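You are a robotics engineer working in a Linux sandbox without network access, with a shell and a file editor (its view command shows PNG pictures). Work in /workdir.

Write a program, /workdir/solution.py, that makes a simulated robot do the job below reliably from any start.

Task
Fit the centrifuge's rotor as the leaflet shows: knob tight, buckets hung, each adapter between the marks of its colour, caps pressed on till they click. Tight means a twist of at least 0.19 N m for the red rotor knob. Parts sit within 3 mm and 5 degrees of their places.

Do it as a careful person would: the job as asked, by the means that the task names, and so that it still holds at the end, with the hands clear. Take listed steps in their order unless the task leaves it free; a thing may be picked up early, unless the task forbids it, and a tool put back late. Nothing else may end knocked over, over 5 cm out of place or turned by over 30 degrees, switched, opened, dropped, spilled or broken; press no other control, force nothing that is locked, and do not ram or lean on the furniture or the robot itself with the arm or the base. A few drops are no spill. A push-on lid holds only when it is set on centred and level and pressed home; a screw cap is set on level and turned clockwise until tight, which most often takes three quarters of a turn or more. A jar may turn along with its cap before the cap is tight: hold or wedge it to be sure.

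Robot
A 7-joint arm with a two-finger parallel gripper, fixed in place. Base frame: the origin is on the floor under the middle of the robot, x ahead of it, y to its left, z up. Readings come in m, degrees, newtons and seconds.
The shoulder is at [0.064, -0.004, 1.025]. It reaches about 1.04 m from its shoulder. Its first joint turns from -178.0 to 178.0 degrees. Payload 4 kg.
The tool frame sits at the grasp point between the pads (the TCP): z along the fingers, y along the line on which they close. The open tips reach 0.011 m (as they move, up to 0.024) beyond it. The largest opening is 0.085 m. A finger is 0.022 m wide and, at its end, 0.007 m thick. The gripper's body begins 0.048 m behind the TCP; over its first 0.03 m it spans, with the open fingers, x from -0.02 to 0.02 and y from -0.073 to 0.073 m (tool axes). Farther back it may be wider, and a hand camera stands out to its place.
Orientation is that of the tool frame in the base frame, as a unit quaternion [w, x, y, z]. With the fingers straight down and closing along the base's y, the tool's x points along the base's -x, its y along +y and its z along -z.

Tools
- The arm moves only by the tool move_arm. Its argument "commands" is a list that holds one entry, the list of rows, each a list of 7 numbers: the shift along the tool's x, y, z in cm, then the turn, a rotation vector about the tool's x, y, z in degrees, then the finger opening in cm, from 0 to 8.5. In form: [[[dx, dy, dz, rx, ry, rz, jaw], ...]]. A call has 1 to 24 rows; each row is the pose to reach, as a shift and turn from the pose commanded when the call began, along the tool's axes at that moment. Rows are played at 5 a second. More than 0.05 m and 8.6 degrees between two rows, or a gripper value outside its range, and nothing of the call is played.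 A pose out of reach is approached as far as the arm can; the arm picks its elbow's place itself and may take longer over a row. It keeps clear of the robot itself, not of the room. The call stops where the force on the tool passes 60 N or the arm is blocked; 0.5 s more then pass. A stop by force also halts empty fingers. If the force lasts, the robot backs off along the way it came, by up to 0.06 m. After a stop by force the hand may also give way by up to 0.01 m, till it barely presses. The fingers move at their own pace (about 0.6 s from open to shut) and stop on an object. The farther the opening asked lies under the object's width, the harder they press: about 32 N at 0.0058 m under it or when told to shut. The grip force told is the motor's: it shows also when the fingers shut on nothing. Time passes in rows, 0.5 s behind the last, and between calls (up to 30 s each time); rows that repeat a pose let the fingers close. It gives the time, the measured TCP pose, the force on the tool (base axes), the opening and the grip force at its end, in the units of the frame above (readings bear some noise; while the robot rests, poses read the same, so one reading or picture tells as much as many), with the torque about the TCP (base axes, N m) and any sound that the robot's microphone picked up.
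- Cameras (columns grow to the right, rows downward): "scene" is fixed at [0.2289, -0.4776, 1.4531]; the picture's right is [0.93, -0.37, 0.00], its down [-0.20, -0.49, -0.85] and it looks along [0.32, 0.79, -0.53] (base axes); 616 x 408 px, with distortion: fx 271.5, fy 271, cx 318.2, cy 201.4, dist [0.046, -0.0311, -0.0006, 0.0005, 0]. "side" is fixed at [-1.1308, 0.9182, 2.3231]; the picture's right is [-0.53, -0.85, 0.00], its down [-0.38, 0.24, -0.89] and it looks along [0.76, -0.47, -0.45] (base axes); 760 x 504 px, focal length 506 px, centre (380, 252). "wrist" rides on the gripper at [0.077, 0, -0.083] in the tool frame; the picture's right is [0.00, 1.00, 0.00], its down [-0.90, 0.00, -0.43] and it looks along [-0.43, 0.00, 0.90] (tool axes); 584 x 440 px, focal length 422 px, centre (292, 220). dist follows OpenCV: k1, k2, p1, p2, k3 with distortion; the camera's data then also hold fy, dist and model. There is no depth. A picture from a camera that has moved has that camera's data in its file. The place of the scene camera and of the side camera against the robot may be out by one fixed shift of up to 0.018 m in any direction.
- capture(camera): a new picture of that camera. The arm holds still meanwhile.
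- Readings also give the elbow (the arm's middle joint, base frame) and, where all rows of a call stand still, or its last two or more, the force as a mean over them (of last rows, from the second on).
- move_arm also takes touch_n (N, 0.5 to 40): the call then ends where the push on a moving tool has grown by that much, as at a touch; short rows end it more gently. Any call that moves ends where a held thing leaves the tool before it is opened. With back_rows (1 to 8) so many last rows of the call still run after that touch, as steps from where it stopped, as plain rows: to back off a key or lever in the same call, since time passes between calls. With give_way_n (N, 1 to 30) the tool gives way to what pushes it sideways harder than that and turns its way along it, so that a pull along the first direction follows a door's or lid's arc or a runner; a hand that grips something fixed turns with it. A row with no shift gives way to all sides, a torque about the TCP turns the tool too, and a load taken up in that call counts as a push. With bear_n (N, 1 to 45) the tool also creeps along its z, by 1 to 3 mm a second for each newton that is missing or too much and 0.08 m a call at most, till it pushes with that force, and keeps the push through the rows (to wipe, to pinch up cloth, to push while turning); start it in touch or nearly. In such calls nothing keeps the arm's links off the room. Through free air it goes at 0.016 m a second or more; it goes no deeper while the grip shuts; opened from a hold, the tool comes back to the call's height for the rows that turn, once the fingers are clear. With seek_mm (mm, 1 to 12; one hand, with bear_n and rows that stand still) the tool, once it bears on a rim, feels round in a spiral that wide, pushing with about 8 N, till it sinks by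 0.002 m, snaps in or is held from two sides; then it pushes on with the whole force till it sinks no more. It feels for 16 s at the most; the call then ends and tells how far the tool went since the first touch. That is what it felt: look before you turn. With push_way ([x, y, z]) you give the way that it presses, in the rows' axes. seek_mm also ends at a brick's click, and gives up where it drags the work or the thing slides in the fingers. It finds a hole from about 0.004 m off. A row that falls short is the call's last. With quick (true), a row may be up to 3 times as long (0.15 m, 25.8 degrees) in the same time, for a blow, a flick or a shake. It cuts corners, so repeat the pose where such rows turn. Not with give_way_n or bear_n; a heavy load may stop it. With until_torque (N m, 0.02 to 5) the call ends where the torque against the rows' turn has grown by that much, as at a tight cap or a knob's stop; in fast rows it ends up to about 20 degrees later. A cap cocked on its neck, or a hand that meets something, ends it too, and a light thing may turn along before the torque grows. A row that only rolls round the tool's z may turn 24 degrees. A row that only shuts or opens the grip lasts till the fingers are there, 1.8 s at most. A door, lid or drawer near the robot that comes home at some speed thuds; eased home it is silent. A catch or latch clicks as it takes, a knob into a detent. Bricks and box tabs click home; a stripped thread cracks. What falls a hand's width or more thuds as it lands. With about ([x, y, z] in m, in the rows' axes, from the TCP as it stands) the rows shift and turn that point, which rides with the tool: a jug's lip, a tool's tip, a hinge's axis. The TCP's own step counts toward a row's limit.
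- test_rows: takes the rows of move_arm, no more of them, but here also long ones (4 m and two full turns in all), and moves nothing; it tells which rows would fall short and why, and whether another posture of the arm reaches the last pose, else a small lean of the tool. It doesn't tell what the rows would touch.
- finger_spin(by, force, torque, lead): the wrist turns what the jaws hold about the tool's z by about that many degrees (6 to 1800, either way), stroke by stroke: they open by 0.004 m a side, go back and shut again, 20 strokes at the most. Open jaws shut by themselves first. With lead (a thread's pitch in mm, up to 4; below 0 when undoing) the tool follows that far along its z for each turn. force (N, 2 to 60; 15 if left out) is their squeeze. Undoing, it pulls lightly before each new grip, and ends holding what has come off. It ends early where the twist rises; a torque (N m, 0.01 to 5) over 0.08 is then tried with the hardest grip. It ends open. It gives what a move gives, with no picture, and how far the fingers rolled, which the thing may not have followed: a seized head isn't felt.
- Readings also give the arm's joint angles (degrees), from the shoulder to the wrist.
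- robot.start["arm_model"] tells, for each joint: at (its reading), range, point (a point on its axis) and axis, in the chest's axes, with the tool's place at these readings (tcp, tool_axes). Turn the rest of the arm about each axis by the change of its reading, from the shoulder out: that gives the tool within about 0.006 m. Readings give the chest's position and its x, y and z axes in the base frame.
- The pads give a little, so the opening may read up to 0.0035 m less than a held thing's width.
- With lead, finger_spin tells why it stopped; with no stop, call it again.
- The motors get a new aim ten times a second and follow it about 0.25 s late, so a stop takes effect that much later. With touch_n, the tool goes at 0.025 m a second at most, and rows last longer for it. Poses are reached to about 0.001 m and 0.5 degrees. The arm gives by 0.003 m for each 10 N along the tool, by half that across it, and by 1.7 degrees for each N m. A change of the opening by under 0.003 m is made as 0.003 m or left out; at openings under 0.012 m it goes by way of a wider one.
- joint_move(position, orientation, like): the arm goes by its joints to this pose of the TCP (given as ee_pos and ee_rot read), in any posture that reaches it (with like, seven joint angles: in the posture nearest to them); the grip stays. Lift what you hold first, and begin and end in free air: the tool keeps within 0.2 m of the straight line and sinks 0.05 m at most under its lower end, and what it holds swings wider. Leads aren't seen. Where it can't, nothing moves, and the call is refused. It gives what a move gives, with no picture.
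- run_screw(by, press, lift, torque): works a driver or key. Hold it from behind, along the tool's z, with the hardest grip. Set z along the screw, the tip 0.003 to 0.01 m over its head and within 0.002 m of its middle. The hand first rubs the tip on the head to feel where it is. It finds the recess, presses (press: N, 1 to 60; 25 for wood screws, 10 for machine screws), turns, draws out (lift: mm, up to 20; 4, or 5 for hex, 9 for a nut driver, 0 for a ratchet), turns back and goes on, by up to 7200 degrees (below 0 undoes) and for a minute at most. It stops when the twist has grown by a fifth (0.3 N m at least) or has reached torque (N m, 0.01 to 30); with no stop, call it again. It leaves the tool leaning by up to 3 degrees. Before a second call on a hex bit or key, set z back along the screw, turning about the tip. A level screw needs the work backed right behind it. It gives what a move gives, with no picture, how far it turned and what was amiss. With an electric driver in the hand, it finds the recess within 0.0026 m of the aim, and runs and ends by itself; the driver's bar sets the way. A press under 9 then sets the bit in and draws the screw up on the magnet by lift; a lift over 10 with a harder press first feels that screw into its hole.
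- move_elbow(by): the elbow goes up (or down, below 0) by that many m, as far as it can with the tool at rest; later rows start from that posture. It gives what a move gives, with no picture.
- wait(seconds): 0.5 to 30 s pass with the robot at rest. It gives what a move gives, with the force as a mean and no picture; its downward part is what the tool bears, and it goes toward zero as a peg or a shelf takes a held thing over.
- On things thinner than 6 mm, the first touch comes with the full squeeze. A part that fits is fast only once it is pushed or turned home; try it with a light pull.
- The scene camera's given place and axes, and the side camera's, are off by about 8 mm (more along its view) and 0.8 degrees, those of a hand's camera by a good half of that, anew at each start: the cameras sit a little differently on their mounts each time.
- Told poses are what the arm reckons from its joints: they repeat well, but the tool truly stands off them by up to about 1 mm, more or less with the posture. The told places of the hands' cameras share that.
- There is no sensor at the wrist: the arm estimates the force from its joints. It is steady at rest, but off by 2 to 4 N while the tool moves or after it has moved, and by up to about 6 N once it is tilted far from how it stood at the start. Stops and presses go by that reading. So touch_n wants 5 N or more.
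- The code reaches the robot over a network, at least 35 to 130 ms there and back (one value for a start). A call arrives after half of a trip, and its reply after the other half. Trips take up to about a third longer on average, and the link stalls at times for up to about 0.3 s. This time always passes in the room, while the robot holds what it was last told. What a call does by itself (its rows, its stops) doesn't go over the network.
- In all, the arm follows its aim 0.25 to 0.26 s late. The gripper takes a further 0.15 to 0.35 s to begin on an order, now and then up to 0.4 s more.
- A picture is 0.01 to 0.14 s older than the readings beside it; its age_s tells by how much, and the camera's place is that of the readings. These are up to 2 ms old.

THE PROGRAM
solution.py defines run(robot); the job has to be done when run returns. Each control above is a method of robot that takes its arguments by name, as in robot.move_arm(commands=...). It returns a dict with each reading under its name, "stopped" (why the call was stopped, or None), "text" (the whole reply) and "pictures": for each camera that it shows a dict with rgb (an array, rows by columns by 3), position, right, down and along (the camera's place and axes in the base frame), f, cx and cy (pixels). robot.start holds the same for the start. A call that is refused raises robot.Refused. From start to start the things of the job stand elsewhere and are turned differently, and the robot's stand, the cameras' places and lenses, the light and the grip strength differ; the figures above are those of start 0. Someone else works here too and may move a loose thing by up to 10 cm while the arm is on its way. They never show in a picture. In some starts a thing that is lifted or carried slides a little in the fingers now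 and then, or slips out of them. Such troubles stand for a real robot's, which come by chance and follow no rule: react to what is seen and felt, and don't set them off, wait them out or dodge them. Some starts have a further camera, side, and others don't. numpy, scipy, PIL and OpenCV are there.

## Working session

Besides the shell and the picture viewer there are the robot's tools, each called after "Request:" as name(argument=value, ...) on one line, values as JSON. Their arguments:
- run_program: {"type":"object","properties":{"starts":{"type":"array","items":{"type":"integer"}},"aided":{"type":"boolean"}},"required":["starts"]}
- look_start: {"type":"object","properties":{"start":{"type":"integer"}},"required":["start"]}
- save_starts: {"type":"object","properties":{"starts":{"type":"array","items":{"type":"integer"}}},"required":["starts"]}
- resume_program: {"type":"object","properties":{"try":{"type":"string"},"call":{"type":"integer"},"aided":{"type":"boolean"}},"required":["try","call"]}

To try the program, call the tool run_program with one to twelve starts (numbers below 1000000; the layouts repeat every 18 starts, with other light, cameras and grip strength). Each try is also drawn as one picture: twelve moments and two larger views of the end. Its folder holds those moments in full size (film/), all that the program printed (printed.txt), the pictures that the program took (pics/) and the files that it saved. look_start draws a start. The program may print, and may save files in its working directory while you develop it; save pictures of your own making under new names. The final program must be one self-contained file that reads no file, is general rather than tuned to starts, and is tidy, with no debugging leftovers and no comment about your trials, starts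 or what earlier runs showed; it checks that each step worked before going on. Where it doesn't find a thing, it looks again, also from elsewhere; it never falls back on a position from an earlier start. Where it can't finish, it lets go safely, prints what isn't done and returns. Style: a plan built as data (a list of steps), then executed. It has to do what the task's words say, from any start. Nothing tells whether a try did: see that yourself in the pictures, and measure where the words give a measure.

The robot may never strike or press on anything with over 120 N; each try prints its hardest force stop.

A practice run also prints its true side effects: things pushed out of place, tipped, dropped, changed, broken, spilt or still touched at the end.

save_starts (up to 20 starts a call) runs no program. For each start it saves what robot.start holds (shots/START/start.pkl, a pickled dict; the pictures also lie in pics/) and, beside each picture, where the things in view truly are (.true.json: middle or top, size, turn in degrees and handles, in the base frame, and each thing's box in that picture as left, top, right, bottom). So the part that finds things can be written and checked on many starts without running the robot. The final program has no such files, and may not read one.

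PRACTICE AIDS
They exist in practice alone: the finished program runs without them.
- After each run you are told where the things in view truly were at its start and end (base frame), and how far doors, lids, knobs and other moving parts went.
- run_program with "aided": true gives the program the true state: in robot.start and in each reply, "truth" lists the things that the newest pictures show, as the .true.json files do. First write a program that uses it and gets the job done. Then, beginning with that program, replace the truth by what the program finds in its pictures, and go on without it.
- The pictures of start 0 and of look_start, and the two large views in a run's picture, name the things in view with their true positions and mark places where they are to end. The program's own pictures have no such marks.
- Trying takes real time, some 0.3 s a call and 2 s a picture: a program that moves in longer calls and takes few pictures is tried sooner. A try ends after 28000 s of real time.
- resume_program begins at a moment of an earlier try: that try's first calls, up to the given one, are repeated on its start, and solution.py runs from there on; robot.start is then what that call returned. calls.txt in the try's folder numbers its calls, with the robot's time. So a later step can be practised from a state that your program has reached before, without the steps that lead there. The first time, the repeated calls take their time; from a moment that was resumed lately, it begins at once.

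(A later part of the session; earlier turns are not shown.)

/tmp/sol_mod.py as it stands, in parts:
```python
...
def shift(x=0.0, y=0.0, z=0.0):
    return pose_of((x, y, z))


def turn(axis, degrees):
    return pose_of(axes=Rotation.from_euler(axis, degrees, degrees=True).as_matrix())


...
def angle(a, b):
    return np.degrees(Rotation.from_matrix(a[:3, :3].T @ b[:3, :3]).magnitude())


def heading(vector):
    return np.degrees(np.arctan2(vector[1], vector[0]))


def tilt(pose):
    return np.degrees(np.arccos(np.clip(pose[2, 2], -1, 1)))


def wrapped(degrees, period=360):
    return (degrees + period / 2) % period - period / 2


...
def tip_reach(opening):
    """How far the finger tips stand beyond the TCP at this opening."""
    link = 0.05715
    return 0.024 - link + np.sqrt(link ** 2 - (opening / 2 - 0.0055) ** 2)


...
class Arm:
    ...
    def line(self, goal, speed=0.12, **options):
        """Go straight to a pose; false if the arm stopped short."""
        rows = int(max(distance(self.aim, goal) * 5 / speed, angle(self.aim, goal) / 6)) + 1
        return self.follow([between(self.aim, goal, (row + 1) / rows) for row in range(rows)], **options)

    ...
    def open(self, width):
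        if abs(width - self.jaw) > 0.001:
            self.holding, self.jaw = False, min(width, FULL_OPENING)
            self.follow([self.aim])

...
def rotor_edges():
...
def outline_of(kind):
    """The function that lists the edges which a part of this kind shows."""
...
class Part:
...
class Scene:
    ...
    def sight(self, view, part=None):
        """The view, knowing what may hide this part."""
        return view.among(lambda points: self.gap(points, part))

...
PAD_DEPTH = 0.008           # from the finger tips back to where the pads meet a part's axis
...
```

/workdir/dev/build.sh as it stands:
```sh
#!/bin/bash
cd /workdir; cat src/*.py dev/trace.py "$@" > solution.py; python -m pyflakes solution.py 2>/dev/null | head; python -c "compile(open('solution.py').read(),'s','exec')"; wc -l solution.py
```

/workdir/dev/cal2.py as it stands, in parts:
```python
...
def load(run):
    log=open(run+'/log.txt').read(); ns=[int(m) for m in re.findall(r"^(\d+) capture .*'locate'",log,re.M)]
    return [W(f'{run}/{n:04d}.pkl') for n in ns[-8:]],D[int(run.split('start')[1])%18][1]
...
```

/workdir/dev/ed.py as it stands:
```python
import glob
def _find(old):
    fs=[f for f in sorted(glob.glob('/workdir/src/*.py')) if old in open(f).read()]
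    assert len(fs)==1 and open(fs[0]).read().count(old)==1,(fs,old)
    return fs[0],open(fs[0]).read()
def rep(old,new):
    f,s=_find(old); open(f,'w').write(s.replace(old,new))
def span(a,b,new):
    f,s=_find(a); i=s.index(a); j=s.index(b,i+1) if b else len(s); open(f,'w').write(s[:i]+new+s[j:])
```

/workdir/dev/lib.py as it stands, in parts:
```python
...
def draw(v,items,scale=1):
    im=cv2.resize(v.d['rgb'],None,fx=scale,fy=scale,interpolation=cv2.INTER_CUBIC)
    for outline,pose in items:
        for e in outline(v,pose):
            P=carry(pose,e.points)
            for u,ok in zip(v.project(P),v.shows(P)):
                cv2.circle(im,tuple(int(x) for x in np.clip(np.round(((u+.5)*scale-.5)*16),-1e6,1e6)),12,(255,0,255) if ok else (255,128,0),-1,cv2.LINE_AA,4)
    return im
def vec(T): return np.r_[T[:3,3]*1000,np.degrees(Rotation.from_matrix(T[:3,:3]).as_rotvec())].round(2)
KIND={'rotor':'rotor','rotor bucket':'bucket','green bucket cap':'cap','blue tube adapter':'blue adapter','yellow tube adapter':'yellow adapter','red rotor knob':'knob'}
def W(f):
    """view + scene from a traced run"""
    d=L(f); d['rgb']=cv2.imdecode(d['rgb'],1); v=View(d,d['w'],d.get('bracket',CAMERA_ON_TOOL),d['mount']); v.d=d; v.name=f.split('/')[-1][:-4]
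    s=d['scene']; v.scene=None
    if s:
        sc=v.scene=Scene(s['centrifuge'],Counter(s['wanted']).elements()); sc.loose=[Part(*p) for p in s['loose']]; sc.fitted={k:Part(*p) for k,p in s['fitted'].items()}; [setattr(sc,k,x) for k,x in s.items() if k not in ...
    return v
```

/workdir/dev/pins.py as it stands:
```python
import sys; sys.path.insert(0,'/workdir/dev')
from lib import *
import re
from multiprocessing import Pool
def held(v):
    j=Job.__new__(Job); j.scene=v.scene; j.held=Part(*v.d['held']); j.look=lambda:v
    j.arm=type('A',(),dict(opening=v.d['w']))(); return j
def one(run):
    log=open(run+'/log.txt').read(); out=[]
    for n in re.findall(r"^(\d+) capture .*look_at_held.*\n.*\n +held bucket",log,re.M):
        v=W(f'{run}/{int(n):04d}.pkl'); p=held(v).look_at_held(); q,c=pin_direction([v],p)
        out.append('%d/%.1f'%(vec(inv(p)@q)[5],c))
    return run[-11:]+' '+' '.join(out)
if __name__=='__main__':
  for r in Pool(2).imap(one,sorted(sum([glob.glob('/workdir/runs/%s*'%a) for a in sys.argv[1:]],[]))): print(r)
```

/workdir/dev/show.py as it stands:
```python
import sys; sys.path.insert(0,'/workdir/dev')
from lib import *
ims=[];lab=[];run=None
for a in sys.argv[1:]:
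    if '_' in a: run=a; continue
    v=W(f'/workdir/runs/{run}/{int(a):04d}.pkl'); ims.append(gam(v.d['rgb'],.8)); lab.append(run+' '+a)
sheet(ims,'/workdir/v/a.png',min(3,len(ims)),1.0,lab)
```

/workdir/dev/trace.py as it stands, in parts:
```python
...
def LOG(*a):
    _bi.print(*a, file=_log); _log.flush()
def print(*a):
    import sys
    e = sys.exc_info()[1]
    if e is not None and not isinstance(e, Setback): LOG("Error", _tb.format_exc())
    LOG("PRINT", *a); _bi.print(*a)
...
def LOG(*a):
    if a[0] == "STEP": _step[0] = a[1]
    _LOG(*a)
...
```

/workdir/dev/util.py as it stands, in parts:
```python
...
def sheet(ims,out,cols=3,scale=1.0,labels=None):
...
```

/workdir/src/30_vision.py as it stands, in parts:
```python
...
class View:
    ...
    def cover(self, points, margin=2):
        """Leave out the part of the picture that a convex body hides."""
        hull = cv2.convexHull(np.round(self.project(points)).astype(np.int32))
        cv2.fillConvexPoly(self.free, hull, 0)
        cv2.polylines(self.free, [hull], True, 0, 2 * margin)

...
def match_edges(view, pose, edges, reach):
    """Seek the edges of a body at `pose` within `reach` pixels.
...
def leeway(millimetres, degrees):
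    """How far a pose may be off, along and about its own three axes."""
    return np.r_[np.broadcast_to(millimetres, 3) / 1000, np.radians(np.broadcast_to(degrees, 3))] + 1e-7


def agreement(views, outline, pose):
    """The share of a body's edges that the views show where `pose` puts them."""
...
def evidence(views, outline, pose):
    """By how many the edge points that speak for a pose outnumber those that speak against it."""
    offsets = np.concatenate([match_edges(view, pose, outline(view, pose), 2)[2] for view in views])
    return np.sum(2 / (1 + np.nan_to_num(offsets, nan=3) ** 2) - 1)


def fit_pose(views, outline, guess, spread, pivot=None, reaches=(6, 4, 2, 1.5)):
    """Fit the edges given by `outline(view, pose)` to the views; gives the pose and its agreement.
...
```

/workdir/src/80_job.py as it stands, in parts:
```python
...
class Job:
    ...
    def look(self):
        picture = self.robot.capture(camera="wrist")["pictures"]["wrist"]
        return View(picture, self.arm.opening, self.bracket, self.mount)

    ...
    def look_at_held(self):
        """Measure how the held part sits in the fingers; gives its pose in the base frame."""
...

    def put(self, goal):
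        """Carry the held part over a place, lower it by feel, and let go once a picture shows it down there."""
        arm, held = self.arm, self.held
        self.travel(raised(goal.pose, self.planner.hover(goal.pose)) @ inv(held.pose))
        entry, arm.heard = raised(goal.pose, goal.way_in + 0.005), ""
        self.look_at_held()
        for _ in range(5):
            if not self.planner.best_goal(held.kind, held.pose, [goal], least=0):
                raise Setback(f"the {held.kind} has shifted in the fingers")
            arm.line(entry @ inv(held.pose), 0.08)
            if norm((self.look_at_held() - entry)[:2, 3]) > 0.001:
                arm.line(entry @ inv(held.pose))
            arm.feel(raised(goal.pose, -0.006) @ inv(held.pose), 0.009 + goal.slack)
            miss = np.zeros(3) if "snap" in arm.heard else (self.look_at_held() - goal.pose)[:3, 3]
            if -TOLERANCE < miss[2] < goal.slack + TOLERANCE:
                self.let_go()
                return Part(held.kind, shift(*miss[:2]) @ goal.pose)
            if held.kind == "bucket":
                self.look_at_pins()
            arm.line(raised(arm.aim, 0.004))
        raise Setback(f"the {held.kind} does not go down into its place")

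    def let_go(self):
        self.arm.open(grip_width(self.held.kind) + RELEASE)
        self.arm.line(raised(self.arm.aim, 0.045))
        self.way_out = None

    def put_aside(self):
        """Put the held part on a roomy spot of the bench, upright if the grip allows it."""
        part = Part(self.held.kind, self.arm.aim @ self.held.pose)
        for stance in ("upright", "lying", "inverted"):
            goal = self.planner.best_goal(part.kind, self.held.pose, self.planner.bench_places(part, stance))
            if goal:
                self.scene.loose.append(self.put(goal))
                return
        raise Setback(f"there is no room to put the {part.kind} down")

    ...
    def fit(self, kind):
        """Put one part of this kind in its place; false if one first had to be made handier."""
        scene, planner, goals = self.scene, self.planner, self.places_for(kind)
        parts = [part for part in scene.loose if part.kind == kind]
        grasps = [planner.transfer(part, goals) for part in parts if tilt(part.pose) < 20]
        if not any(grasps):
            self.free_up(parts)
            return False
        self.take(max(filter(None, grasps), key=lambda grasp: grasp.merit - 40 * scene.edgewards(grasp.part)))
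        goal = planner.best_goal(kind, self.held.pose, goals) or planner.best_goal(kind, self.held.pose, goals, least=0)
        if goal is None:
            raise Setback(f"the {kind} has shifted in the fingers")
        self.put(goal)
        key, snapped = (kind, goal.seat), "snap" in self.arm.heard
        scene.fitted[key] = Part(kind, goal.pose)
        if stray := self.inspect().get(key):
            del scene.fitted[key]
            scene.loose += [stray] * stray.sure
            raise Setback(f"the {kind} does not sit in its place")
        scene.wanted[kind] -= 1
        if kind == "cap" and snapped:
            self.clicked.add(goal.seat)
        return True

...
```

```bash
cd /workdir; sed -n '/STEP set the rotor/,/STEP set the knob/p' runs/026_start68/log.txt | grep -v "loose\|capture" | cut -c1-150
```

```text
STEP set the rotor on the spindle
   grasp rotor [-97. 236.  15.] merit 12.0 lean 0 twist 4 open 0.052 away [0.   0.   0.17]
27 joint_move  t 79.8 [0.2705, 0.3182, 0.9529] F [0.6, -1.1, 0.3] M 0.13 w 0.0852 q [55, 16, -2, 106, 1, 58, -5]  
28 move_arm  t 81.4 [0.2707, 0.3182, 0.953] F [0.6, -1.0, 0.4] M 0.14 w 0.0525 q [55, 16, -2, 106, 0, 58, -4]  
30 move_arm  t 85.0 [0.2708, 0.3205, 0.8207] F [0.3, -1.0, 0.7] M 0.24 w 0.0519 q [55, 30, -2, 116, 2, 34, -6]  
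32 move_arm {'touch_n': 7} t 88.6 [0.2703, 0.3204, 0.7809] F [-0.6, 0.7, 1.3] M 0.24 w 0.0519 q [55, 35, -2, 118, 2, 27, -6]  
34 move_arm  t 91.0 [0.2704, 0.3205, 0.7812] F [-0.7, 0.7, 1.2] M 0.19 w 0.0351 q [55, 35, -2, 118, 2, 27, -6]  
35 move_arm  t 92.2 [0.2704, 0.32, 0.7925] F [-0.3, -0.5, -3.4] M 0.12 w 0.0351 q [55, 33, -2, 118, 2, 29, -6]  
36 move_arm  t 93.5 [0.2767, 0.3853, 0.7924] F [-1.2, -1.4, -3.7] M 0.08 w 0.0351 q [59, 38, -2, 106, 2, 36, -10]  
37 move_arm  t 95.5 [0.2775, 0.3834, 0.9527] F [0.1, -0.3, -3.7] M 0.14 w 0.0351 q [59, 23, -1, 96, 0, 61, -8]  
   share 0.99
   held rotor in cf [-46.6 278.4 172.    0.2   0.  -41. ] in hand [ 0.3  0.3 25. ] [ 0. -0.]
39 joint_move  t 98.2 [0.5051, 0.2161, 0.9525] F [0.0, -1.3, -3.5] M 0.22 w 0.0351 q [26, 29, 0, 85, 0, 66, -22]  
   share 1.0
   held rotor in cf [  0.4  -0.2 172.1   0.   -0.2 -89.8] in hand [ 0.3  0.3 25. ] [-0. -0.]
41 move_arm  t 99.7 [0.5047, 0.217, 0.9183] F [0.6, -0.3, -1.7] M 0.31 w 0.0351 q [26, 32, 0, 88, 0, 60, -22]  
   share 1.0
   held rotor in cf [  0.4   0.3 138.1   0.   -0.2 -89.8] in hand [ 0.3  0.3 25. ] [-0. -0.]
43 move_arm {'touch_n': 7} t 102.9 [0.5049, 0.2167, 0.8732] F [0.2, 0.6, -2.3] M -0.02 w 0.0348 q [26, 35, 0, 92, 0, 53, -22]  stopped in row 11: the 
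   share 0.92
   held rotor in cf [  0.   -0.   92.9   0.1   0.1 -86.7] in hand [ 0.5  0.3 25.1] [0.2 0. ]
45 move_arm  t 104.4 [0.505, 0.2168, 0.8734] F [0.3, 0.7, 0.3] M 0.11 w 0.0444 q [26, 35, 0, 92, 0, 53, -22]  
46 move_arm  t 105.5 [0.5047, 0.217, 0.9181] F [-0.1, -0.6, 0.3] M 0.1 w 0.0444 q [26, 32, 0, 88, 0, 60, -22]  
47 joint_move  t 110.1 [0.5123, 0.1609, 0.9732] F [-0.4, -0.6, -1.7] M 0.03 w 0.0444 q [10, 14, 0, 110, -24, 36, 50]  
48 move_arm  t 112.1 [0.5122, 0.161, 0.9723] F [0.1, -0.4, -2.5] M 0.15 w 0.0852 q [10, 15, 0, 110, -24, 36, 50]  
50 joint_move  t 114.0 [0.4487, 0.2261, 0.9725] F [0.2, 0.4, -0.8] M 0.26 w 0.0852 q [23, 10, -1, 117, -16, 30, 32]  
   inspect ('rotor', None) 0.88 [ -0.3  -0.1  92.8  -0.   -0.  -86.8]
STEP set the knob on the stud
```

```bash
cd /workdir; for d in runs/019* runs/02[1-4]*; do echo -n "${d##*_start}:" $(grep "inspect ('rotor'" $d/log.txt | sed 's/\]//' | awk '{a[NR]=$NF; z[NR]=$(NF-3)} END{f=a[1]<0?a[1]+90:a[1]-90; l=a[NR]<0?a[NR]+90:a[NR]-90; printf "%.1f/%.1f(%s) | ", f,l,z[1]}'); done; python dev/show.py 026_start68 42 44 51 >/dev/null 2>&1; ls -la v/a.png
```

```text
18: -0.2/-1.1(92.6) |19: -0.3/-1.6(92.5) |20: 0.2/-0.3(92.6) |21: -0.3/-0.3(92.6) |22: 0.2/0.1(92.7) |23: -0.2/0.5(93.) |24: 0.1/-0.4(92.9) |25: -0.2/-1.5(92.8) |26: -0.2/1.3(92.3) |27: -2.0/-2.9(92.4) |28: -0.5/0.9(92.8) |30: 0.2/1.2(92.3) |31: 0.1/0.1(92.2) |32: -0.1/0.4(92.4) |33: -0.2/-0.2(92.6) |34: -0.2/-0.2(92.4) |35: 0.1/0.1(92.8) |36: 0.5/0.5(92.7) |37: 0.6/0.0(92.2) |38: 0.2/0.2(93.1) |39: 0.6/-0.2(92.7) |40: 0.0/0.0(92.8) |41: 0.1/2.0(92.7) |42: 0.2/0.5(93.) |43: -0.4/-1.5(92.9) |44: -90.0/-90.0() |45: -0.4/-1.6(92.3) |46: 0.7/0.4(92.8) |47: 0.5/0.9(92.5) |48: 0.2/0.4(92.2) |49: -0.2/0.0(92.3) |50: 0.6/0.5(92.5) |51: 0.2/0.0(92.4) |52: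 -0.1/2.0(92.5) |53: -0.3/-0.4(92.6) |54: 0.1/0.2(92.3) |55: -0.4/0.0(92.5) |56: -0.1/-0.4(92.3) |57: -0.2/2.2(92.4) |58: -0.2/-0.7(92.3) |59: 0.1/1.5(93.2) |60: 0.2/-0.5(92.8) |61: -0.8/-1.0(92.8) |62: -0.2/0.9(92.4) |63: 0.6/0.9(93.1) |64: 2.9/2.7(92.7) |-rw-r--r-- 1 agent agent 866431 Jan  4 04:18 v/a.png
```

View /workdir/v/a.png

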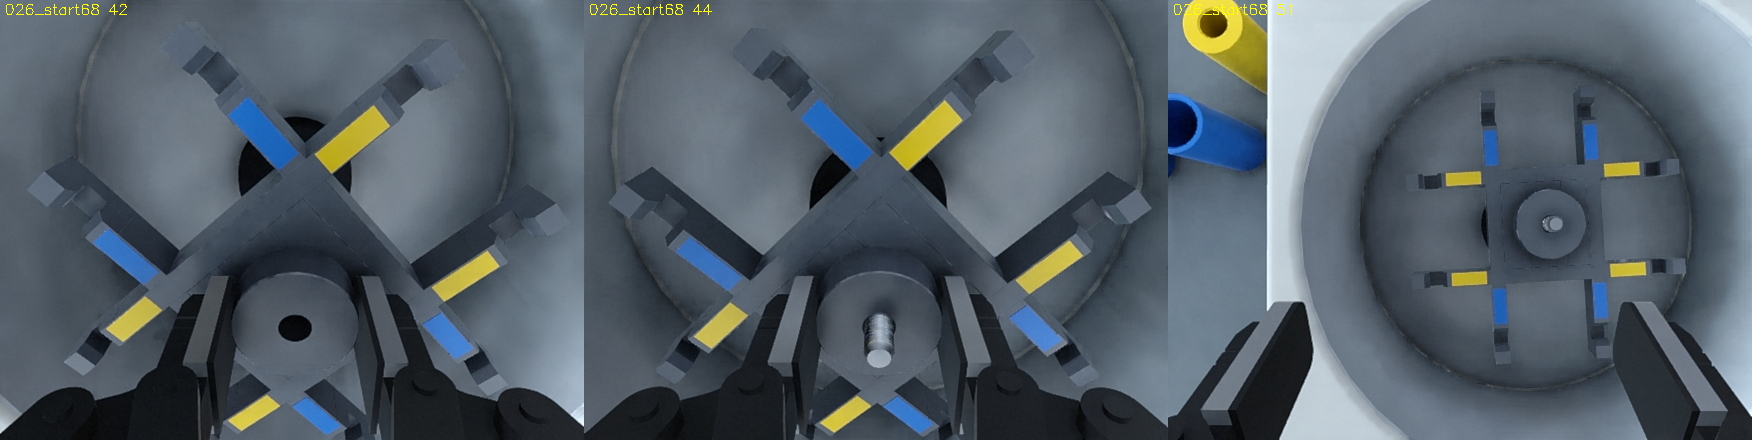

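```bash
cd /workdir; cat > dev/off.py <<'E'
import glob,re,sys,numpy as np
for a in sys.argv[1:]:
  for run in sorted(glob.glob(f'/workdir/runs/{a}*')):
    last={}
    for k,s,v in re.findall(r"inspect \('(cap|rotor)', (\w+)\) \S+ \[([^]]*)\]",open(run+'/log.txt').read()): last[s]=np.array(v.split(),float)
    if len(last)<5: continue
    r=last.pop('None')
    print(run.split('start')[1]+':%.1f/%.1f'%((r[5]+45)%90-45,max(np.linalg.norm(p[:2]-62*np.round(p[:2]/62)) for p in last.values())),end='  ')
E
python dev/off.py 019 023 024 026; echo; sed -n '/STEP hang bucket 2/,/STEP hang bucket 4/p' runs/024_start57/log.txt | grep "held\|inspect\|touch" | cut -c1-150
```

```text
18:-1.1/1.5  19:-1.6/2.4  21:-0.3/1.1  22:0.1/1.6  24:-0.4/1.1  25:-1.5/1.8  26:1.3/1.7  28:0.9/1.7  30:1.2/2.0  41:2.0/2.8  42:0.5/1.2  43:-1.5/2.5  45:-1.6/3.2  46:0.4/2.2  47:0.9/2.7  48:0.4/1.2  49:0.0/1.4  50:0.5/1.8  51:0.0/1.1  52:2.0/3.2  53:-0.4/2.7  54:0.2/1.9  55:0.0/1.8  56:-0.4/2.5  57:2.2/4.0  58:-0.7/0.9  59:1.5/2.1  60:-0.5/1.2  61:-1.0/1.5  62:0.9/1.4  63:0.9/1.7  64:2.7/4.7  65:1.6/3.1  66:0.8/2.4  67:0.3/1.9  68:2.8/3.1  69:-0.6/1.4  70:-0.5/2.0  71:0.5/1.5  72:-0.1/1.8  73:-1.4/3.0  74:-0.1/1.1  75:-1.0/1.6  76:0.2/1.8  
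141 move_arm {'touch_n': 7} t 438.1 [0.6886, 0.06, 0.8212] F [-1.8, 0.0, 1.9] M 0.15 w 0.0664 q [6, 56, 1, 59, -1, 65, 2]  
147 capture ['take', 'g', 'look_at_held']
   held bucket in cf [  -7.7 -289.4  170.3   -0.    -0.8  -83.8] in hand [-0.3 -0.  45. ] [-0.9 -0.1]
149 capture ['put', 'g', 'look_at_held']
   held bucket in cf [ -1.9 -60.9 172.1  -0.7   1.2 -90.5] in hand [-0.9  0.1 45.2] [ 0.4 -0.6]
151 capture ['put', 'g', 'look_at_held']
   held bucket in cf [ -1.2 -61.1 112.5  -0.5   0.5 -90.5] in hand [-1.7  0.3 45.7] [ 0.9 -0.9]
153 move_arm {'touch_n': 7} t 454.1 [0.548, 0.2374, 0.8712] F [-1.0, 1.7, 3.2] M -0.05 w 0.0496 q [26, 40, 1, 82, -1, 57, -25]  stopped in row 14: the
154 capture ['put', 'g', 'look_at_held']
   held bucket in cf [ -1.  -61.   48.6  -0.1   1.9 -90.4] in hand [-2.1  0.2 45.2] [ 2.5 -0.8]
159 capture ['fit', 'inspect', 'look_from']
161 capture ['fit', 'inspect', 'look_from']
   inspect ('rotor', None) 1.0 [  0.5  -0.4  92.7   0.    0.  -89.7]
   inspect ('knob', None) 0.99 [  0.1  -0.  123.    0.   -0.    0. ]
   inspect ('bucket', 2) 0.67 [  1.   60.6  50.2   0.    0.  -90.1]
   inspect ('bucket', 0) 0.74 [  1.4 -63.3  50.2   0.    0.  -90.4]
167 move_arm {'touch_n': 7} t 475.8 [0.5656, 0.0587, 0.8206] F [-1.9, -0.1, 0.8] M 0.18 w 0.0659 q [7, 41, 0, 91, 0, 48, -19]  
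173 capture ['take', 'g', 'look_at_held']
   held bucket in cf [  -1.1 -209.2  171.1   -0.4    0.3   46.7] in hand [-0.7 -0.1 44.1] [-0.4 -0.4]
175 capture ['put', 'g', 'look_at_held']
   held bucket in cf [-61.5  -0.5 171.2  -0.6   0.1   0.3] in hand [-1.1  0.1 44.7] [-1.  -0.4]
177 capture ['put', 'g', 'look_at_held']
   held bucket in cf [-62.1   2.5 112.1   2.4   0.1   0.2] in hand [-2.9  0.4 45.4] [ 1.3 -1. ]
179 move_arm {'touch_n': 7} t 494.5 [0.4599, 0.2431, 0.8721] F [-0.2, 3.4, 2.1] M -0.06 w 0.0488 q [33, 32, 1, 98, 1, 49, -92]  stopped in row 14: the
180 capture ['put', 'g', 'look_at_held']
   held bucket in cf [-61.1  -2.   49.4   0.   -0.7   0.2] in hand [-1.1  0.1 45. ] [ 1.7 -0.3]
185 capture ['fit', 'inspect', 'look_from']
187 capture ['fit', 'inspect', 'look_from']
   inspect ('rotor', None) 0.96 [  0.2   0.2  91.5   0.    0.  -87.7]
   inspect ('knob', None) 0.91 [  0.1   0.4 121.4   0.   -0.    0. ]
   inspect ('bucket', 2) 0.59 [ -1.5  61.7  48.5   0.    0.  -90.1]
   inspect ('bucket', 0) 0.68 [  3.4 -62.7  48.4  -0.    0.  -90.4]
   inspect ('bucket', 3) 0.7 [-62.1  -2.7  48.1   0.    0.    0.3]
```

```bash
cd /workdir; cat > dev/held2.py <<'E'
import sys; sys.path.insert(0,'/workdir/dev')
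from pins import *
KIND_=sys.argv[1]
def still(v,prev,kind,deg,reaches):
    view=v.scene.sight(v); pads=view.tool@shift(z=tip_reach(v.d['w'])-PAD_DEPTH)
    p,s=fit_pose([view],outline_of(kind),view.tool@prev,leeway((4,1,4),(deg,deg,0)),pads,reaches); return inv(view.tool)@p,s,evidence([view],outline_of(kind),p)
def one(run):
    log=open(run+'/log.txt').read(); out=[]
    for n,who in re.findall(r"^(\d+) capture \['(\w+)'.*look_at_held.*\n.*\n +held "+KIND_,log,re.M):
        v=W(f'{run}/{int(n):04d}.pkl'); j=held(v); p=j.look_at_held(); full=j.held.pose; kind=j.held.kind
        view=v.scene.sight(v); sf=agreement([view],outline_of(kind),p); ef=evidence([view],outline_of(kind),p)
        if who=='take': k=0; ref=v.d['held'][1]
        q,s,e=still(v,ref,kind,0.0,(8,5,3,2,1.5))
        out.append((int(run.split('start')[1]),int(n),k,np.degrees((full-ref)[0,2]),np.degrees((full-ref)[1,2]),1000*(full-ref)[0,3],1000*(q-ref)[0,3],1000*(q-ref)[2,3],sf,s,ef,e)); k+=1
    return out
if __name__=='__main__':
    a=np.array(sum(Pool(2).map(one,sorted(sum([glob.glob('/workdir/runs/%s*'%a) for a in sys.argv[2:]],[]))),[])); np.save('/tmp/h.npy',a)
    np.set_printoptions(precision=2)
    for k in range(4):
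        b=a[a[:,2]==k]; print(k,len(b)); print(np.percentile(b[:,3:],[5,50,95],axis=0))
    print(a[(a[:,2]<3)&(abs(a[:,3])>1.6)])
E
OMP_NUM_THREADS=1 python dev/held2.py bucket 023 024 026
```

```text
0 159
[[-0.89 -0.49 -1.23 -1.57 -2.27  0.73  0.64 40.2  21.66]
 [-0.39 -0.05 -0.12 -0.59  0.4   0.82  0.76 54.1  47.27]
 [ 0.3   0.24  1.28  0.96  1.39  0.89  0.86 65.1  55.91]]
1 159
[[-0.87 -0.57 -1.15 -1.61 -2.2   0.72  0.6  36.81 20.06]
 [-0.2  -0.06 -0.1  -0.46  0.29  0.8   0.76 49.56 44.3 ]
 [ 0.3   0.33  1.32  0.93  1.62  0.85  0.85 60.19 53.78]]
2 159
[[-0.82 -0.68 -2.15 -1.46 -2.18  0.73  0.53 39.54  8.98]
 [-0.12 -0.07 -0.15 -0.42  0.3   0.8   0.77 49.26 45.21]
 [ 0.75  0.34  1.34  1.09  2.04  0.87  0.83 61.23 54.77]]
3 159
[[-1.45 -0.81 -3.72 -1.84 -2.16  0.76  0.54 42.22  8.56]
 [ 0.41 -0.21 -1.07 -0.74  0.62  0.82  0.79 51.56 46.34]
 [ 1.97  0.53  0.92  0.79  2.14  0.88  0.86 59.75 56.11]]
[[ 43.   144.     1.     2.28   0.96  -0.99  -1.03  -1.35   0.71   0.15  32.39 -47.52]
 [ 45.   258.     0.    -2.1   -0.08   2.45   1.62  -2.36   0.61   0.5   21.77   2.3 ]
 [ 45.   261.     1.    -4.56   0.08   4.86  -0.32   1.01   0.69   0.58  28.06  20.64]
 [ 45.   263.     2.    -4.37   0.14   4.61   1.67  -2.43   0.76   0.4   41.04 -11.19]
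 [ 51.   241.     0.    -2.12  -0.11   1.25  -0.63  -0.93   0.67   0.53  26.24  10.64]
 [ 51.   244.     1.    -2.79  -0.2    1.85  -0.21   0.29   0.62   0.3   17.37 -24.84]
 [ 51.   246.     2.   -26.48  -0.47  30.68  -0.06  -0.82   0.64   0.34  20.5  -20.35]
 [ 53.   222.     0.   -18.65  -0.15  16.34  -1.18  -0.22   0.57   0.47   3.23  -0.72]
 [ 53.   224.     1.   -20.34  -0.18  17.28  -0.54  -1.13   0.6    0.5    9.63   4.31]
 [ 53.   226.     2.   -14.83  -0.08   7.96  -2.37  -0.58   0.72   0.5   20.24   1.19]
 [ 53.   260.     1.   -31.64   1.11  37.98  -0.02  -0.31   0.7    0.55  26.3    8.11]
 [ 53.   262.     2.   -34.75   2.12  49.57   4.36  -3.52   0.71   0.48  30.37   0.22]
 [ 53.   310.     0.    -2.62  -0.04   1.45  -0.79  -0.85   0.67   0.61  26.73  17.92]
 [ 53.   313.     1.    -3.2   -0.31   1.79  -0.55  -1.18   0.67   0.61  28.46  14.83]
 [ 53.   315.     2.    -3.12  -0.57   1.63  -0.74  -0.83   0.67   0.6   33.16  17.57]
 [ 54.   140.     2.     4.06  -0.15  -2.88   0.54   2.04   0.81   0.52  52.71  -2.52]]
```

```bash
cd /workdir; cat > dev/yaw.py <<'E'
import sys; sys.path.insert(0,'/workdir/dev')
from pins import *
def one(run):
    log=open(run+'/log.txt').read(); out=[]
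    for m in re.finditer(r"inspect \('rotor', None\) \S+ \[([^]]*)\]",log):
        pre=re.findall(r"^(\d+) capture \['(\w+)'.*look_at_held.*\n.*\n +held (\w+)",log[:m.start()][-2500:],re.M)
        if not pre or pre[-1][2]!='bucket': continue
        v=W(f'{run}/{int(pre[-1][0]):04d}.pkl'); j=held(v); p=j.look_at_held(); rotor=v.scene.fitted['rotor',None]
        view=v.scene.sight(v,rotor); view.cover(Part('bucket',p).skin)
        q,s=fit_pose([view],outline_of('rotor'),rotor.pose,leeway(float(sys.argv[1]),(0,0,3)),reaches=(12,8,5,3,2))
        n=np.sum(abs(match_edges(view,q,rotor_edges(),3)[2])<2)
        y=vec(inv(v.scene.centrifuge)@q)[5]; out.append('%.1f/%.1f(%d,%.2f)'%(wrapped(float(m[1].split()[5]),90),wrapped(y-float(m[1].split()[5]),90),n,s))
    return run[-2:]+' '+' '.join(out)
for r in Pool(2).imap(one,sorted(sum([glob.glob('/workdir/runs/%s*'%a) for a in sys.argv[2:]],[]))): print(r)
E
OMP_NUM_THREADS=1 python dev/yaw.py 0.1 024 026
```

```text
53 -0.6/0.5(59,0.63) -0.3/-0.1(6,0.09) -0.7/0.3(55,0.56) -0.3/-0.3(31,0.32)
54 0.4/-0.2(36,0.28) 0.7/-0.1(53,0.64) 0.7/0.2(58,0.70) 0.0/-0.0(54,0.66)
55 -0.2/-0.1(27,0.37) -0.2/0.1(22,0.32) -0.2/-0.1(24,0.35) -0.3/-0.1(41,0.51)
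56 -0.2/0.1(6,0.09) 0.0/-0.3(53,0.70) 0.1/0.7(18,0.25) 0.1/-0.0(23,0.32)
57 -0.4/0.2(27,0.29) 0.3/-0.2(44,0.54) 2.3/-0.2(48,0.64) 2.2/-0.1(44,0.63)
58 -0.7/-0.3(25,0.37) -0.4/0.2(47,0.58) -0.7/0.0(32,0.39) -0.7/-0.0(48,0.56)
59 0.2/-0.1(50,0.58) 0.2/-0.3(25,0.32) 1.4/-0.1(19,0.23) 1.5/-0.0(23,0.32)
60 0.8/-0.3(22,0.31) 0.8/-0.1(20,0.10) -0.4/0.2(32,0.41) -0.4/-0.0(41,0.47)
61 -0.7/-0.4(22,0.31) -0.5/-0.0(47,0.58) -0.6/-0.1(35,0.39) -0.6/-0.1(32,0.39)
62 0.7/-0.2(28,0.28) 0.8/0.6(10,0.15) 1.0/0.0(13,0.18) 1.0/0.2(57,0.61)
63 1.3/0.1(38,0.45) 1.1/-0.1(60,0.77) 1.2/0.1(40,0.42) 1.2/0.0(48,0.60)
64 3.0/-0.2(45,0.44) 3.0/-1.1(41,0.53) 2.6/0.1(49,0.41) 3.0/-0.0(33,0.34)
65 0.2/0.3(20,0.29) 0.4/-0.1(41,0.56) 0.4/-0.3(12,0.18) 1.8/-0.1(27,0.31)
66 -0.4/0.4(38,0.35) -0.5/1.0(3,0.04) -1.8/0.0(41,0.48) 0.6/0.2(52,0.45)
67 -0.1/0.0(42,0.51) -0.4/0.3(34,0.25) -0.4/-0.0(32,0.39) 0.1/-0.1(57,0.82)
68 3.1/0.3(44,0.60) 2.9/0.1(57,0.67) 2.8/0.0(53,0.51) 2.8/-0.0(51,0.57)
69 -0.6/-0.1(48,0.56) -0.6/0.2(23,0.22) -0.5/0.0(44,0.56) -0.5/0.0(28,0.32)
70 -0.3/0.2(40,0.39) -0.4/-0.1(28,0.37) 0.3/-0.1(49,0.56) -1.0/-0.2(21,0.23)
71 0.8/-0.1(53,0.69) 0.8/-0.1(40,0.44) 0.8/0.2(7,0.10) 0.8/0.0(41,0.57)
72 0.3/-0.1(29,0.35) -0.3/0.0(50,0.57) -0.6/0.3(53,0.63) -0.5/-0.1(33,0.42)
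73 -0.9/-0.0(28,0.37) -0.8/-0.0(39,0.56) -0.7/0.0(24,0.34) -1.1/-0.0(41,0.50)
74 0.2/0.2(6,0.09) 0.2/-0.1(62,0.73) 0.0/-0.0(64,0.76) -0.1/-0.0(32,0.37)
75 -1.0/-0.1(29,0.31) -0.7/-0.2(33,0.44) -0.8/0.1(33,0.44) -0.8/0.3(40,0.28)
76 0.3/-0.1(23,0.34) 1.7/-0.3(41,0.53) 1.6/-0.2(37,0.47) 0.2/0.1(25,0.34)
```

```bash
cd /workdir; cat > /tmp/e.py <<'E'
import sys; sys.path.insert(0,'/workdir/dev')
from ed import *
rep('''    def put(self, goal):
        """Carry the held part over a place, lower it by feel, and let go once a picture shows it down there."""''',
'''    def put(self, goal):
        """Carry the held part over a place and lower it by feel until a picture shows it down; gives it as seen."""''')
rep('''                self.let_go()
                return Part(held.kind''','''                return Part(held.kind''')
rep('''                self.scene.loose.append(self.put(goal))
                return
''','''                self.scene.loose.append(self.put(goal))
                return self.let_go()
''')
rep('''    def let_go(self):''','''    def square_rotor(self):
        """With a hung bucket still in the fingers, ease the rotor to the middle of the play that its key leaves."""
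        arm, scene = self.arm, self.scene
        rotor, idle = scene.fitted["rotor", None], arm.force
        for _ in range(6):
            pose, share = fit_pose([scene.sight(self.look(), rotor)], outline_of("rotor"), rotor.pose,
                                   leeway(0, (0, 0, 3)), reaches=(12, 8, 5, 3, 2))
            LOG("   square", round(share, 2), vec(inv(scene.centrifuge) @ pose))
            if share < 0.2:
                return
            motion = pose @ inv(rotor.pose)
            for part in scene.fitted.values():
                part.pose = motion @ part.pose
            skew = wrapped(heading(pose[:3, 0]) - heading(scene.centrifuge[:3, 0]), 90)
            if abs(skew) < 0.6 or norm((arm.force - idle)[:2]) > 12:
                return
            arm.line(pose @ turn("z", -np.clip(skew, -1.5, 1.5)) @ inv(pose) @ arm.aim, 0.005)

    def let_go(self):''')
rep('''        scene.fitted[key] = Part(kind, goal.pose)
''','''        scene.fitted[key] = Part(kind, goal.pose)
        if kind == "bucket":
            with suppress(Setback):
                self.square_rotor()
        self.let_go()
''')
E
python /tmp/e.py; dev/build.sh; sed -n '/    def fit(self/,/    def tighten/p' src/80_job.py
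```

```text
1846 solution.py
    def fit(self, kind):
        """Put one part of this kind in its place; false if one first had to be made handier."""
        scene, planner, goals = self.scene, self.planner, self.places_for(kind)
        parts = [part for part in scene.loose if part.kind == kind]
        grasps = [planner.transfer(part, goals) for part in parts if tilt(part.pose) < 20]
        if not any(grasps):
            self.free_up(parts)
            return False
        self.take(max(filter(None, grasps), key=lambda grasp: grasp.merit - 40 * scene.edgewards(grasp.part)))
        goal = planner.best_goal(kind, self.held.pose, goals) or planner.best_goal(kind, self.held.pose, goals, least=0)
        if goal is None:
            raise Setback(f"the {kind} has shifted in the fingers")
        self.put(goal)
        key, snapped = (kind, goal.seat), "snap" in self.arm.heard
        scene.fitted[key] = Part(kind, goal.pose)
        if kind == "bucket":
            with suppress(Setback):
                self.square_rotor()
        self.let_go()
        if stray := self.inspect().get(key):
            del scene.fitted[key]
            scene.loose += [stray] * stray.sure
            raise Setback(f"the {kind} does not sit in its place")
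        scene.wanted[kind] -= 1
        if kind == "cap" and snapped:
            self.clicked.add(goal.seat)
        return True

    def tighten(self):
```

```bash
cd /workdir; cat > /tmp/t.py <<'E'
import sys; sys.path.insert(0,'/workdir/dev')
from pins import *
ims=[]
for run,n in (('024_start53',222),('024_start53',226),('024_start53',258),('024_start53',262),('023_start51',246),('023_start45',263)):
    try: v=W(f'/workdir/runs/{run}/{n:04d}.pkl')
    except Exception: n-=1; v=W(f'/workdir/runs/{run}/{n:04d}.pkl')
    p=held(v).look_at_held(); ims.append(draw(v,[(outline_of('bucket'),p)])[120:,80:500])
sheet(ims,'/workdir/v/a.png',3,1)
E
OMP_NUM_THREADS=1 python /tmp/t.py; awk '/^21[0-9] /{p=1} /^32[0-9] /{p=0} p' runs/024_start53/log.txt | grep "held\b\|share\|grasp" | cut -c1-130
```

```text
   grasp bucket [   7. -220.   23.] None
   grasp bucket [   7. -220.   23.] merit 7.4 lean 27 twist 79 open 0.066 away [0.   0.   0.17]
222 capture ['take', 'g', 'look_at_held']
   share 0.57
   held bucket in cf [ -14.3 -240.9  214.3  -42.6  110.7   24.9] in hand [-29.    1.7  -2.3] [33.3  0.1]
224 capture ['put', 'g', 'look_at_held']
   share 0.6
   held bucket in cf [-102.9 -250.3  173.3  -10.8   89.3   10.7] in hand [-29.2   1.8  -2.7] [31.6  0. ]
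226 capture ['put', 'g', 'look_at_held']
   share 0.72
   held bucket in cf [ -94.4 -248.9   23.5   -9.7   80.3   11. ] in hand [-34.8   2.6   6.8] [37.1  0.1]
229 capture ['put', 'g', 'look_at_held']
   share 0.7
   held bucket in cf [-102.4 -250.5   24.4  -10.4   88.    10.4] in hand [-35.2   2.9   7.1] [36.6  0.3]
   grasp bucket [ -65. -242.   24.] merit 8.0 lean 28 twist 57 open 0.066 away [-0.   -0.    0.17]
   grasp bucket [ -76. -242.   24.] merit 4.2 lean 28 twist 61 open 0.066 away [0.   0.   0.17]
257 capture ['take', 'g', 'look_at_held']
   share 0.65
   held bucket in cf [-111.8 -257.2  189.7  -15.2   83.7   16.5] in hand [-31.7   2.   32.7] [48.1 -3.9]
260 capture ['put', 'g', 'look_at_held']
   share 0.7
   held bucket in cf [  27.7 -233.4  186.6   -1.8  -39.    -8. ] in hand [-14.6   1.7  48.3] [17.9 -2.9]
262 capture ['put', 'g', 'look_at_held']
   share 0.71
   held bucket in cf [ -10.1 -228.7   21.7    0.7   -3.3   -6.2] in hand [-5.1  1.2 39.7] [14.7 -1.9]
265 capture ['put', 'g', 'look_at_held']
   share 0.62
   held bucket in cf [ -72.7 -221.5   12.4    3.2   45.6   -4.4] in hand [-33.    1.   32.2] [49.9 -1.8]
269 capture ['put', 'g', 'look_at_held']
   share 0.7
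   held bucket in cf [ -27.4 -227.    10.8    0.7    6.6   -6.3] in hand [-34.4   0.9  29.6] [52.8 -1.7]
272 capture ['put', 'g', 'look_at_held']
   share 0.74
   held bucket in cf [ -19.1 -227.5    0.2    0.    -0.9   -6.2] in hand [-34.    1.   29.2] [52.6 -1.7]
   grasp bucket [ -19. -228.   38.] merit 12.0 lean 0 twist 4 open 0.066 away [0.   0.   0.17]
287 move_arm  t 723.2 [0.6673, 0.0395, 0.9276] F [0.9, -1.0, -1.1] M -0.01 w 0.0008 q [4, 46, 1, 58, -1, 75, -3]  stopped in row 5
   grasp bucket [ -82. -286.   24.] merit 7.4 lean 28 twist 80 open 0.066 away [0.   0.   0.17]
310 capture ['take', 'g', 'look_at_held']
   share 0.67
   held bucket in cf [  30.2 -262.2  188.    96.1   35.5 -109. ] in hand [-31.9  -2.4  33.5] [46.9  4.1]
313 capture ['put', 'g', 'look_at_held']
   share 0.67
   held bucket in cf [ -17.2 -228.6  171.6   -0.2   -1.1   13.4] in hand [-32.   -2.2  34.5] [46.3  3.8]
315 capture ['put', 'g', 'look_at_held']
   share 0.67
   held bucket in cf [ -17.9 -228.9    9.5   -0.3   -0.2   13.1] in hand [-32.1  -2.   34.7] [46.4  3.6]
317 capture ['put', 'g', 'look_at_held']
   share 0.76
   held bucket in cf [ -16.7 -228.6    1.4   -0.2   -1.5   13.6] in hand [-31.2  -2.   34.3] [45.5  3.5]
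   grasp bucket [ -17. -229.   38.] merit 12.0 lean 0 twist 4 open 0.066 away [ 0.   -0.    0.17]
```

View /workdir/v/a.png

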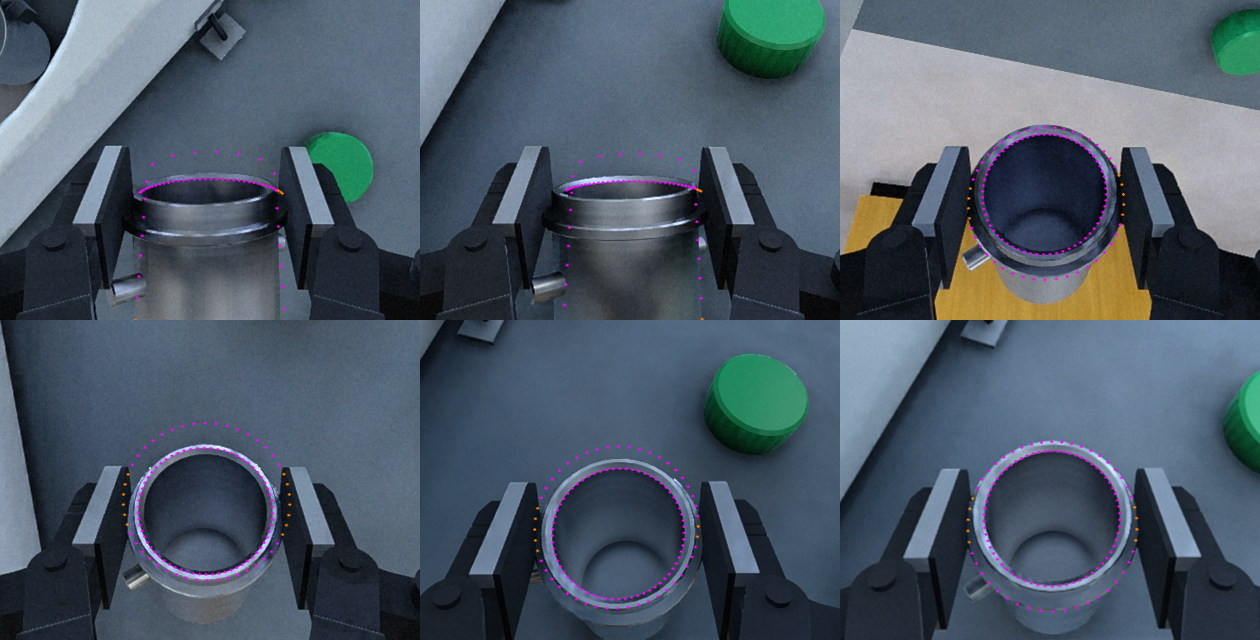

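```bash
cd /workdir; cat > dev/held3.py <<'E'
"""replays the in-hand measurement of parts that were gripped lying"""
import sys; sys.path.insert(0,'/workdir/dev')
from pins import *
def one(run):
    log=open(run+'/log.txt').read(); out=[]; ims=[]; prev=None
    for n,who,x,y in re.findall(r"^(\d+) capture \['(\w+)'.*look_at_held.*\n.*\n +held "+sys.argv[1]+r".*\[ *(\S+) +(\S+) *\]$",log,re.M):
        if who=='take' and abs(float(x))<5: prev=None
        if prev is None and (who!='take' or abs(float(x))<5): continue
        v=W(f'{run}/{int(n):04d}.pkl'); j=held(v)
        if who=='take':
            ref=prev=j.held.pose.copy()
            if tilt(ref)>139: prev=None; continue
            out.append('\n %s %s lean %.0f:'%(run[-11:],n,np.degrees(np.arctan2(ref[0,2],-ref[2,2]))))
        j.held.pose=prev
        try: p=j.look_at_held()
        except Setback: out.append('LOST'); p=v.tool@prev
        prev=j.held.pose; view=v.scene.sight(v); o=outline_of(j.held.kind)
        tr=[np.array(t['middle']) for t in v.d['truth'] or [] if KIND.get(t['name'])==j.held.kind]
        e=min([1000*norm(t-Part(j.held.kind,p).middle) for t in tr],default=-1)
        out.append('%.0f/%.2f(%.0f)'%(angle(ref,prev),agreement([view],o,p),e))
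        if who=='take': im=draw(v,[(o,p)])[120:,120:460]; cv2.putText(im,run[-2:]+' '+n,(5,15),0,.5,(255,255,0)); ims.append(im)
    return ' '.join(out),ims
if __name__=='__main__':
    r=Pool(2).map(one,sorted(sum([glob.glob('/workdir/runs/%s*'%a) for a in sys.argv[2:]],[])))
    print(''.join(a for a,_ in r)); sheet(sum([b for _,b in r],[])[:15],'/workdir/v/a.png',5,1)
E
python - <<'E'
import pickle,glob
d=pickle.load(open(sorted(glob.glob('/workdir/runs/022_start37/0*.pkl'))[30],'rb')); print(d['truth'][:1])
E
OMP_NUM_THREADS=1 python dev/held3.py bucket 020 022 023 024
```

```text
[{'name': 'rotor', 'centre': [0.444, 0.343, 0.847], 'size': [0.15, 0.15, 0.03], 'yaw': -46.0, 'tilt': 0, 'foot_top_z': [0.832, 0.862]}]multiprocessing.pool.RemoteTraceback: 
"""
Traceback (most recent call last):
  File "/workdir/dev/held3.py", line 18, in one
    tr=[np.array(t['middle']) for t in v.d['truth'] or [] if KIND.get(t['name'])==j.held.kind]
                 ~^^^^^^^^^^
KeyError: 'middle'
"""

The above exception was the direct cause of the following exception:

Traceback (most recent call last):
  File "/workdir/dev/held3.py", line 24, in <module>
    r=Pool(2).map(one,sorted(sum([glob.glob('/workdir/runs/%s*'%a) for a in sys.argv[2:]],[])))
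KeyError: 'middle'
```

```bash
cd /workdir; sed -i "s/t\['middle'\]/t['centre']/" dev/held3.py; OMP_NUM_THREADS=1 python dev/held3.py bucket 020 022 023 024;  OMP_NUM_THREADS=1 python dev/held3.py '(?:blue|yellow|cap|knob)' 022 023 024 026
```

```text
 020_start23 118 lean -110: 8/0.77(1) 7/0.69(2) 9/0.68(1) 11/0.70(1) 
 020_start23 138 lean 60: 1/0.63(2) 8/0.72(4) 9/0.75(5) 9/0.78(5)
 022_start37 244 lean 130: 9/0.45(13) 12/0.41(19) 23/0.60(16) 24/0.64(16) 
 022_start37 305 lean 60: 3/0.60(3) 40/0.67(23) 7/0.71(5) 7/0.68(5) 
 022_start37 406 lean 60: 33/0.63(19) 7/0.64(5) 
 022_start37 435 lean 60: 4/0.66(4) 6/0.63(4) 8/0.77(5) 8/0.79(5)
 023_start45 258 lean 60: 4/0.61(2) 8/0.69(5) 8/0.76(4) 8/0.77(4)
 023_start51 219 lean -100: 0/0.70(1) 0/0.62(1) 0/0.64(1) 1/0.67(1) 
 023_start51 241 lean 60: 4/0.67(4) 5/0.62(4) 36/0.64(21) 5/0.70(4) 6/0.62(5) 6/0.66(5)
 024_start53 222 lean 115: 29/0.57(-1) 32/0.60(-1) 25/0.72(-1) 25/0.70(-1) 
 024_start53 257 lean 60: 3/0.65(-1) 42/0.70(-1) 45/0.71(-1) 3/0.62(-1) 8/0.70(-1) 7/0.74(-1) 
 024_start53 310 lean 60: 5/0.67(-1) 6/0.67(-1) 6/0.67(-1) 7/0.76(-1)

 022_start35 85 lean 150: 1/0.83(2) 2/0.83(3) 3/0.96(4) 
 022_start35 111 lean 150: 1/0.87(2) 
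 022_start35 132 lean 150: 1/0.75(1) 2/0.80(2) 2/0.82(2) 2/0.82(2) 2/0.82(2) 2/0.82(2) 2/0.82(2) 2/0.84(2) 2/0.84(2) 2/0.82(2) 2/0.82(2) 2/0.87(2)
 022_start37 714 lean 150: 1/0.81(1)
 022_start39 410 lean 60: 1/0.96(1) 
 022_start39 433 lean -90: 0/0.95(1) 0/0.92(1) 0/0.95(2) 0/0.92(1) 
 022_start39 454 lean 60: 2/0.93(1) 3/0.97(1) 3/0.97(1) 2/0.97(1) 
 022_start39 604 lean 150: 0/1.00(1) 0/1.00(1) 0/1.00(1) 0/1.00(1) 
 022_start39 626 lean 60: 3/0.88(1) 3/0.75(0) 2/0.93(0) 2/0.91(1)
 023_start45 383 lean 95: 1/0.95(1) 1/1.00(1) 1/0.95(1) 2/0.95(1) 
 023_start45 403 lean 60: 1/0.95(1) 
 023_start45 425 lean -90: 1/0.97(1) 1/0.97(1) 1/0.97(1) 1/0.97(1) 
 023_start45 445 lean 60: 1/0.88(1) 1/0.96(1) 1/0.92(1) 1/0.93(0)
 024_start62 332 lean -85: 1/1.00(-1) 1/1.00(-1) 1/1.00(-1) 1/1.00(-1) 
 024_start62 366 lean 60: 1/0.95(-1) 1/0.96(-1) 1/0.96(-1) 1/0.96(-1)
 026_start70 439 lean -130: 2/0.80(-1) 3/0.86(-1) 2/0.88(-1) 2/0.84(-1) 
 026_start70 460 lean 150: 0/1.00(-1) 1/0.98(-1) 1/0.98(-1) 1/0.98(-1)
```

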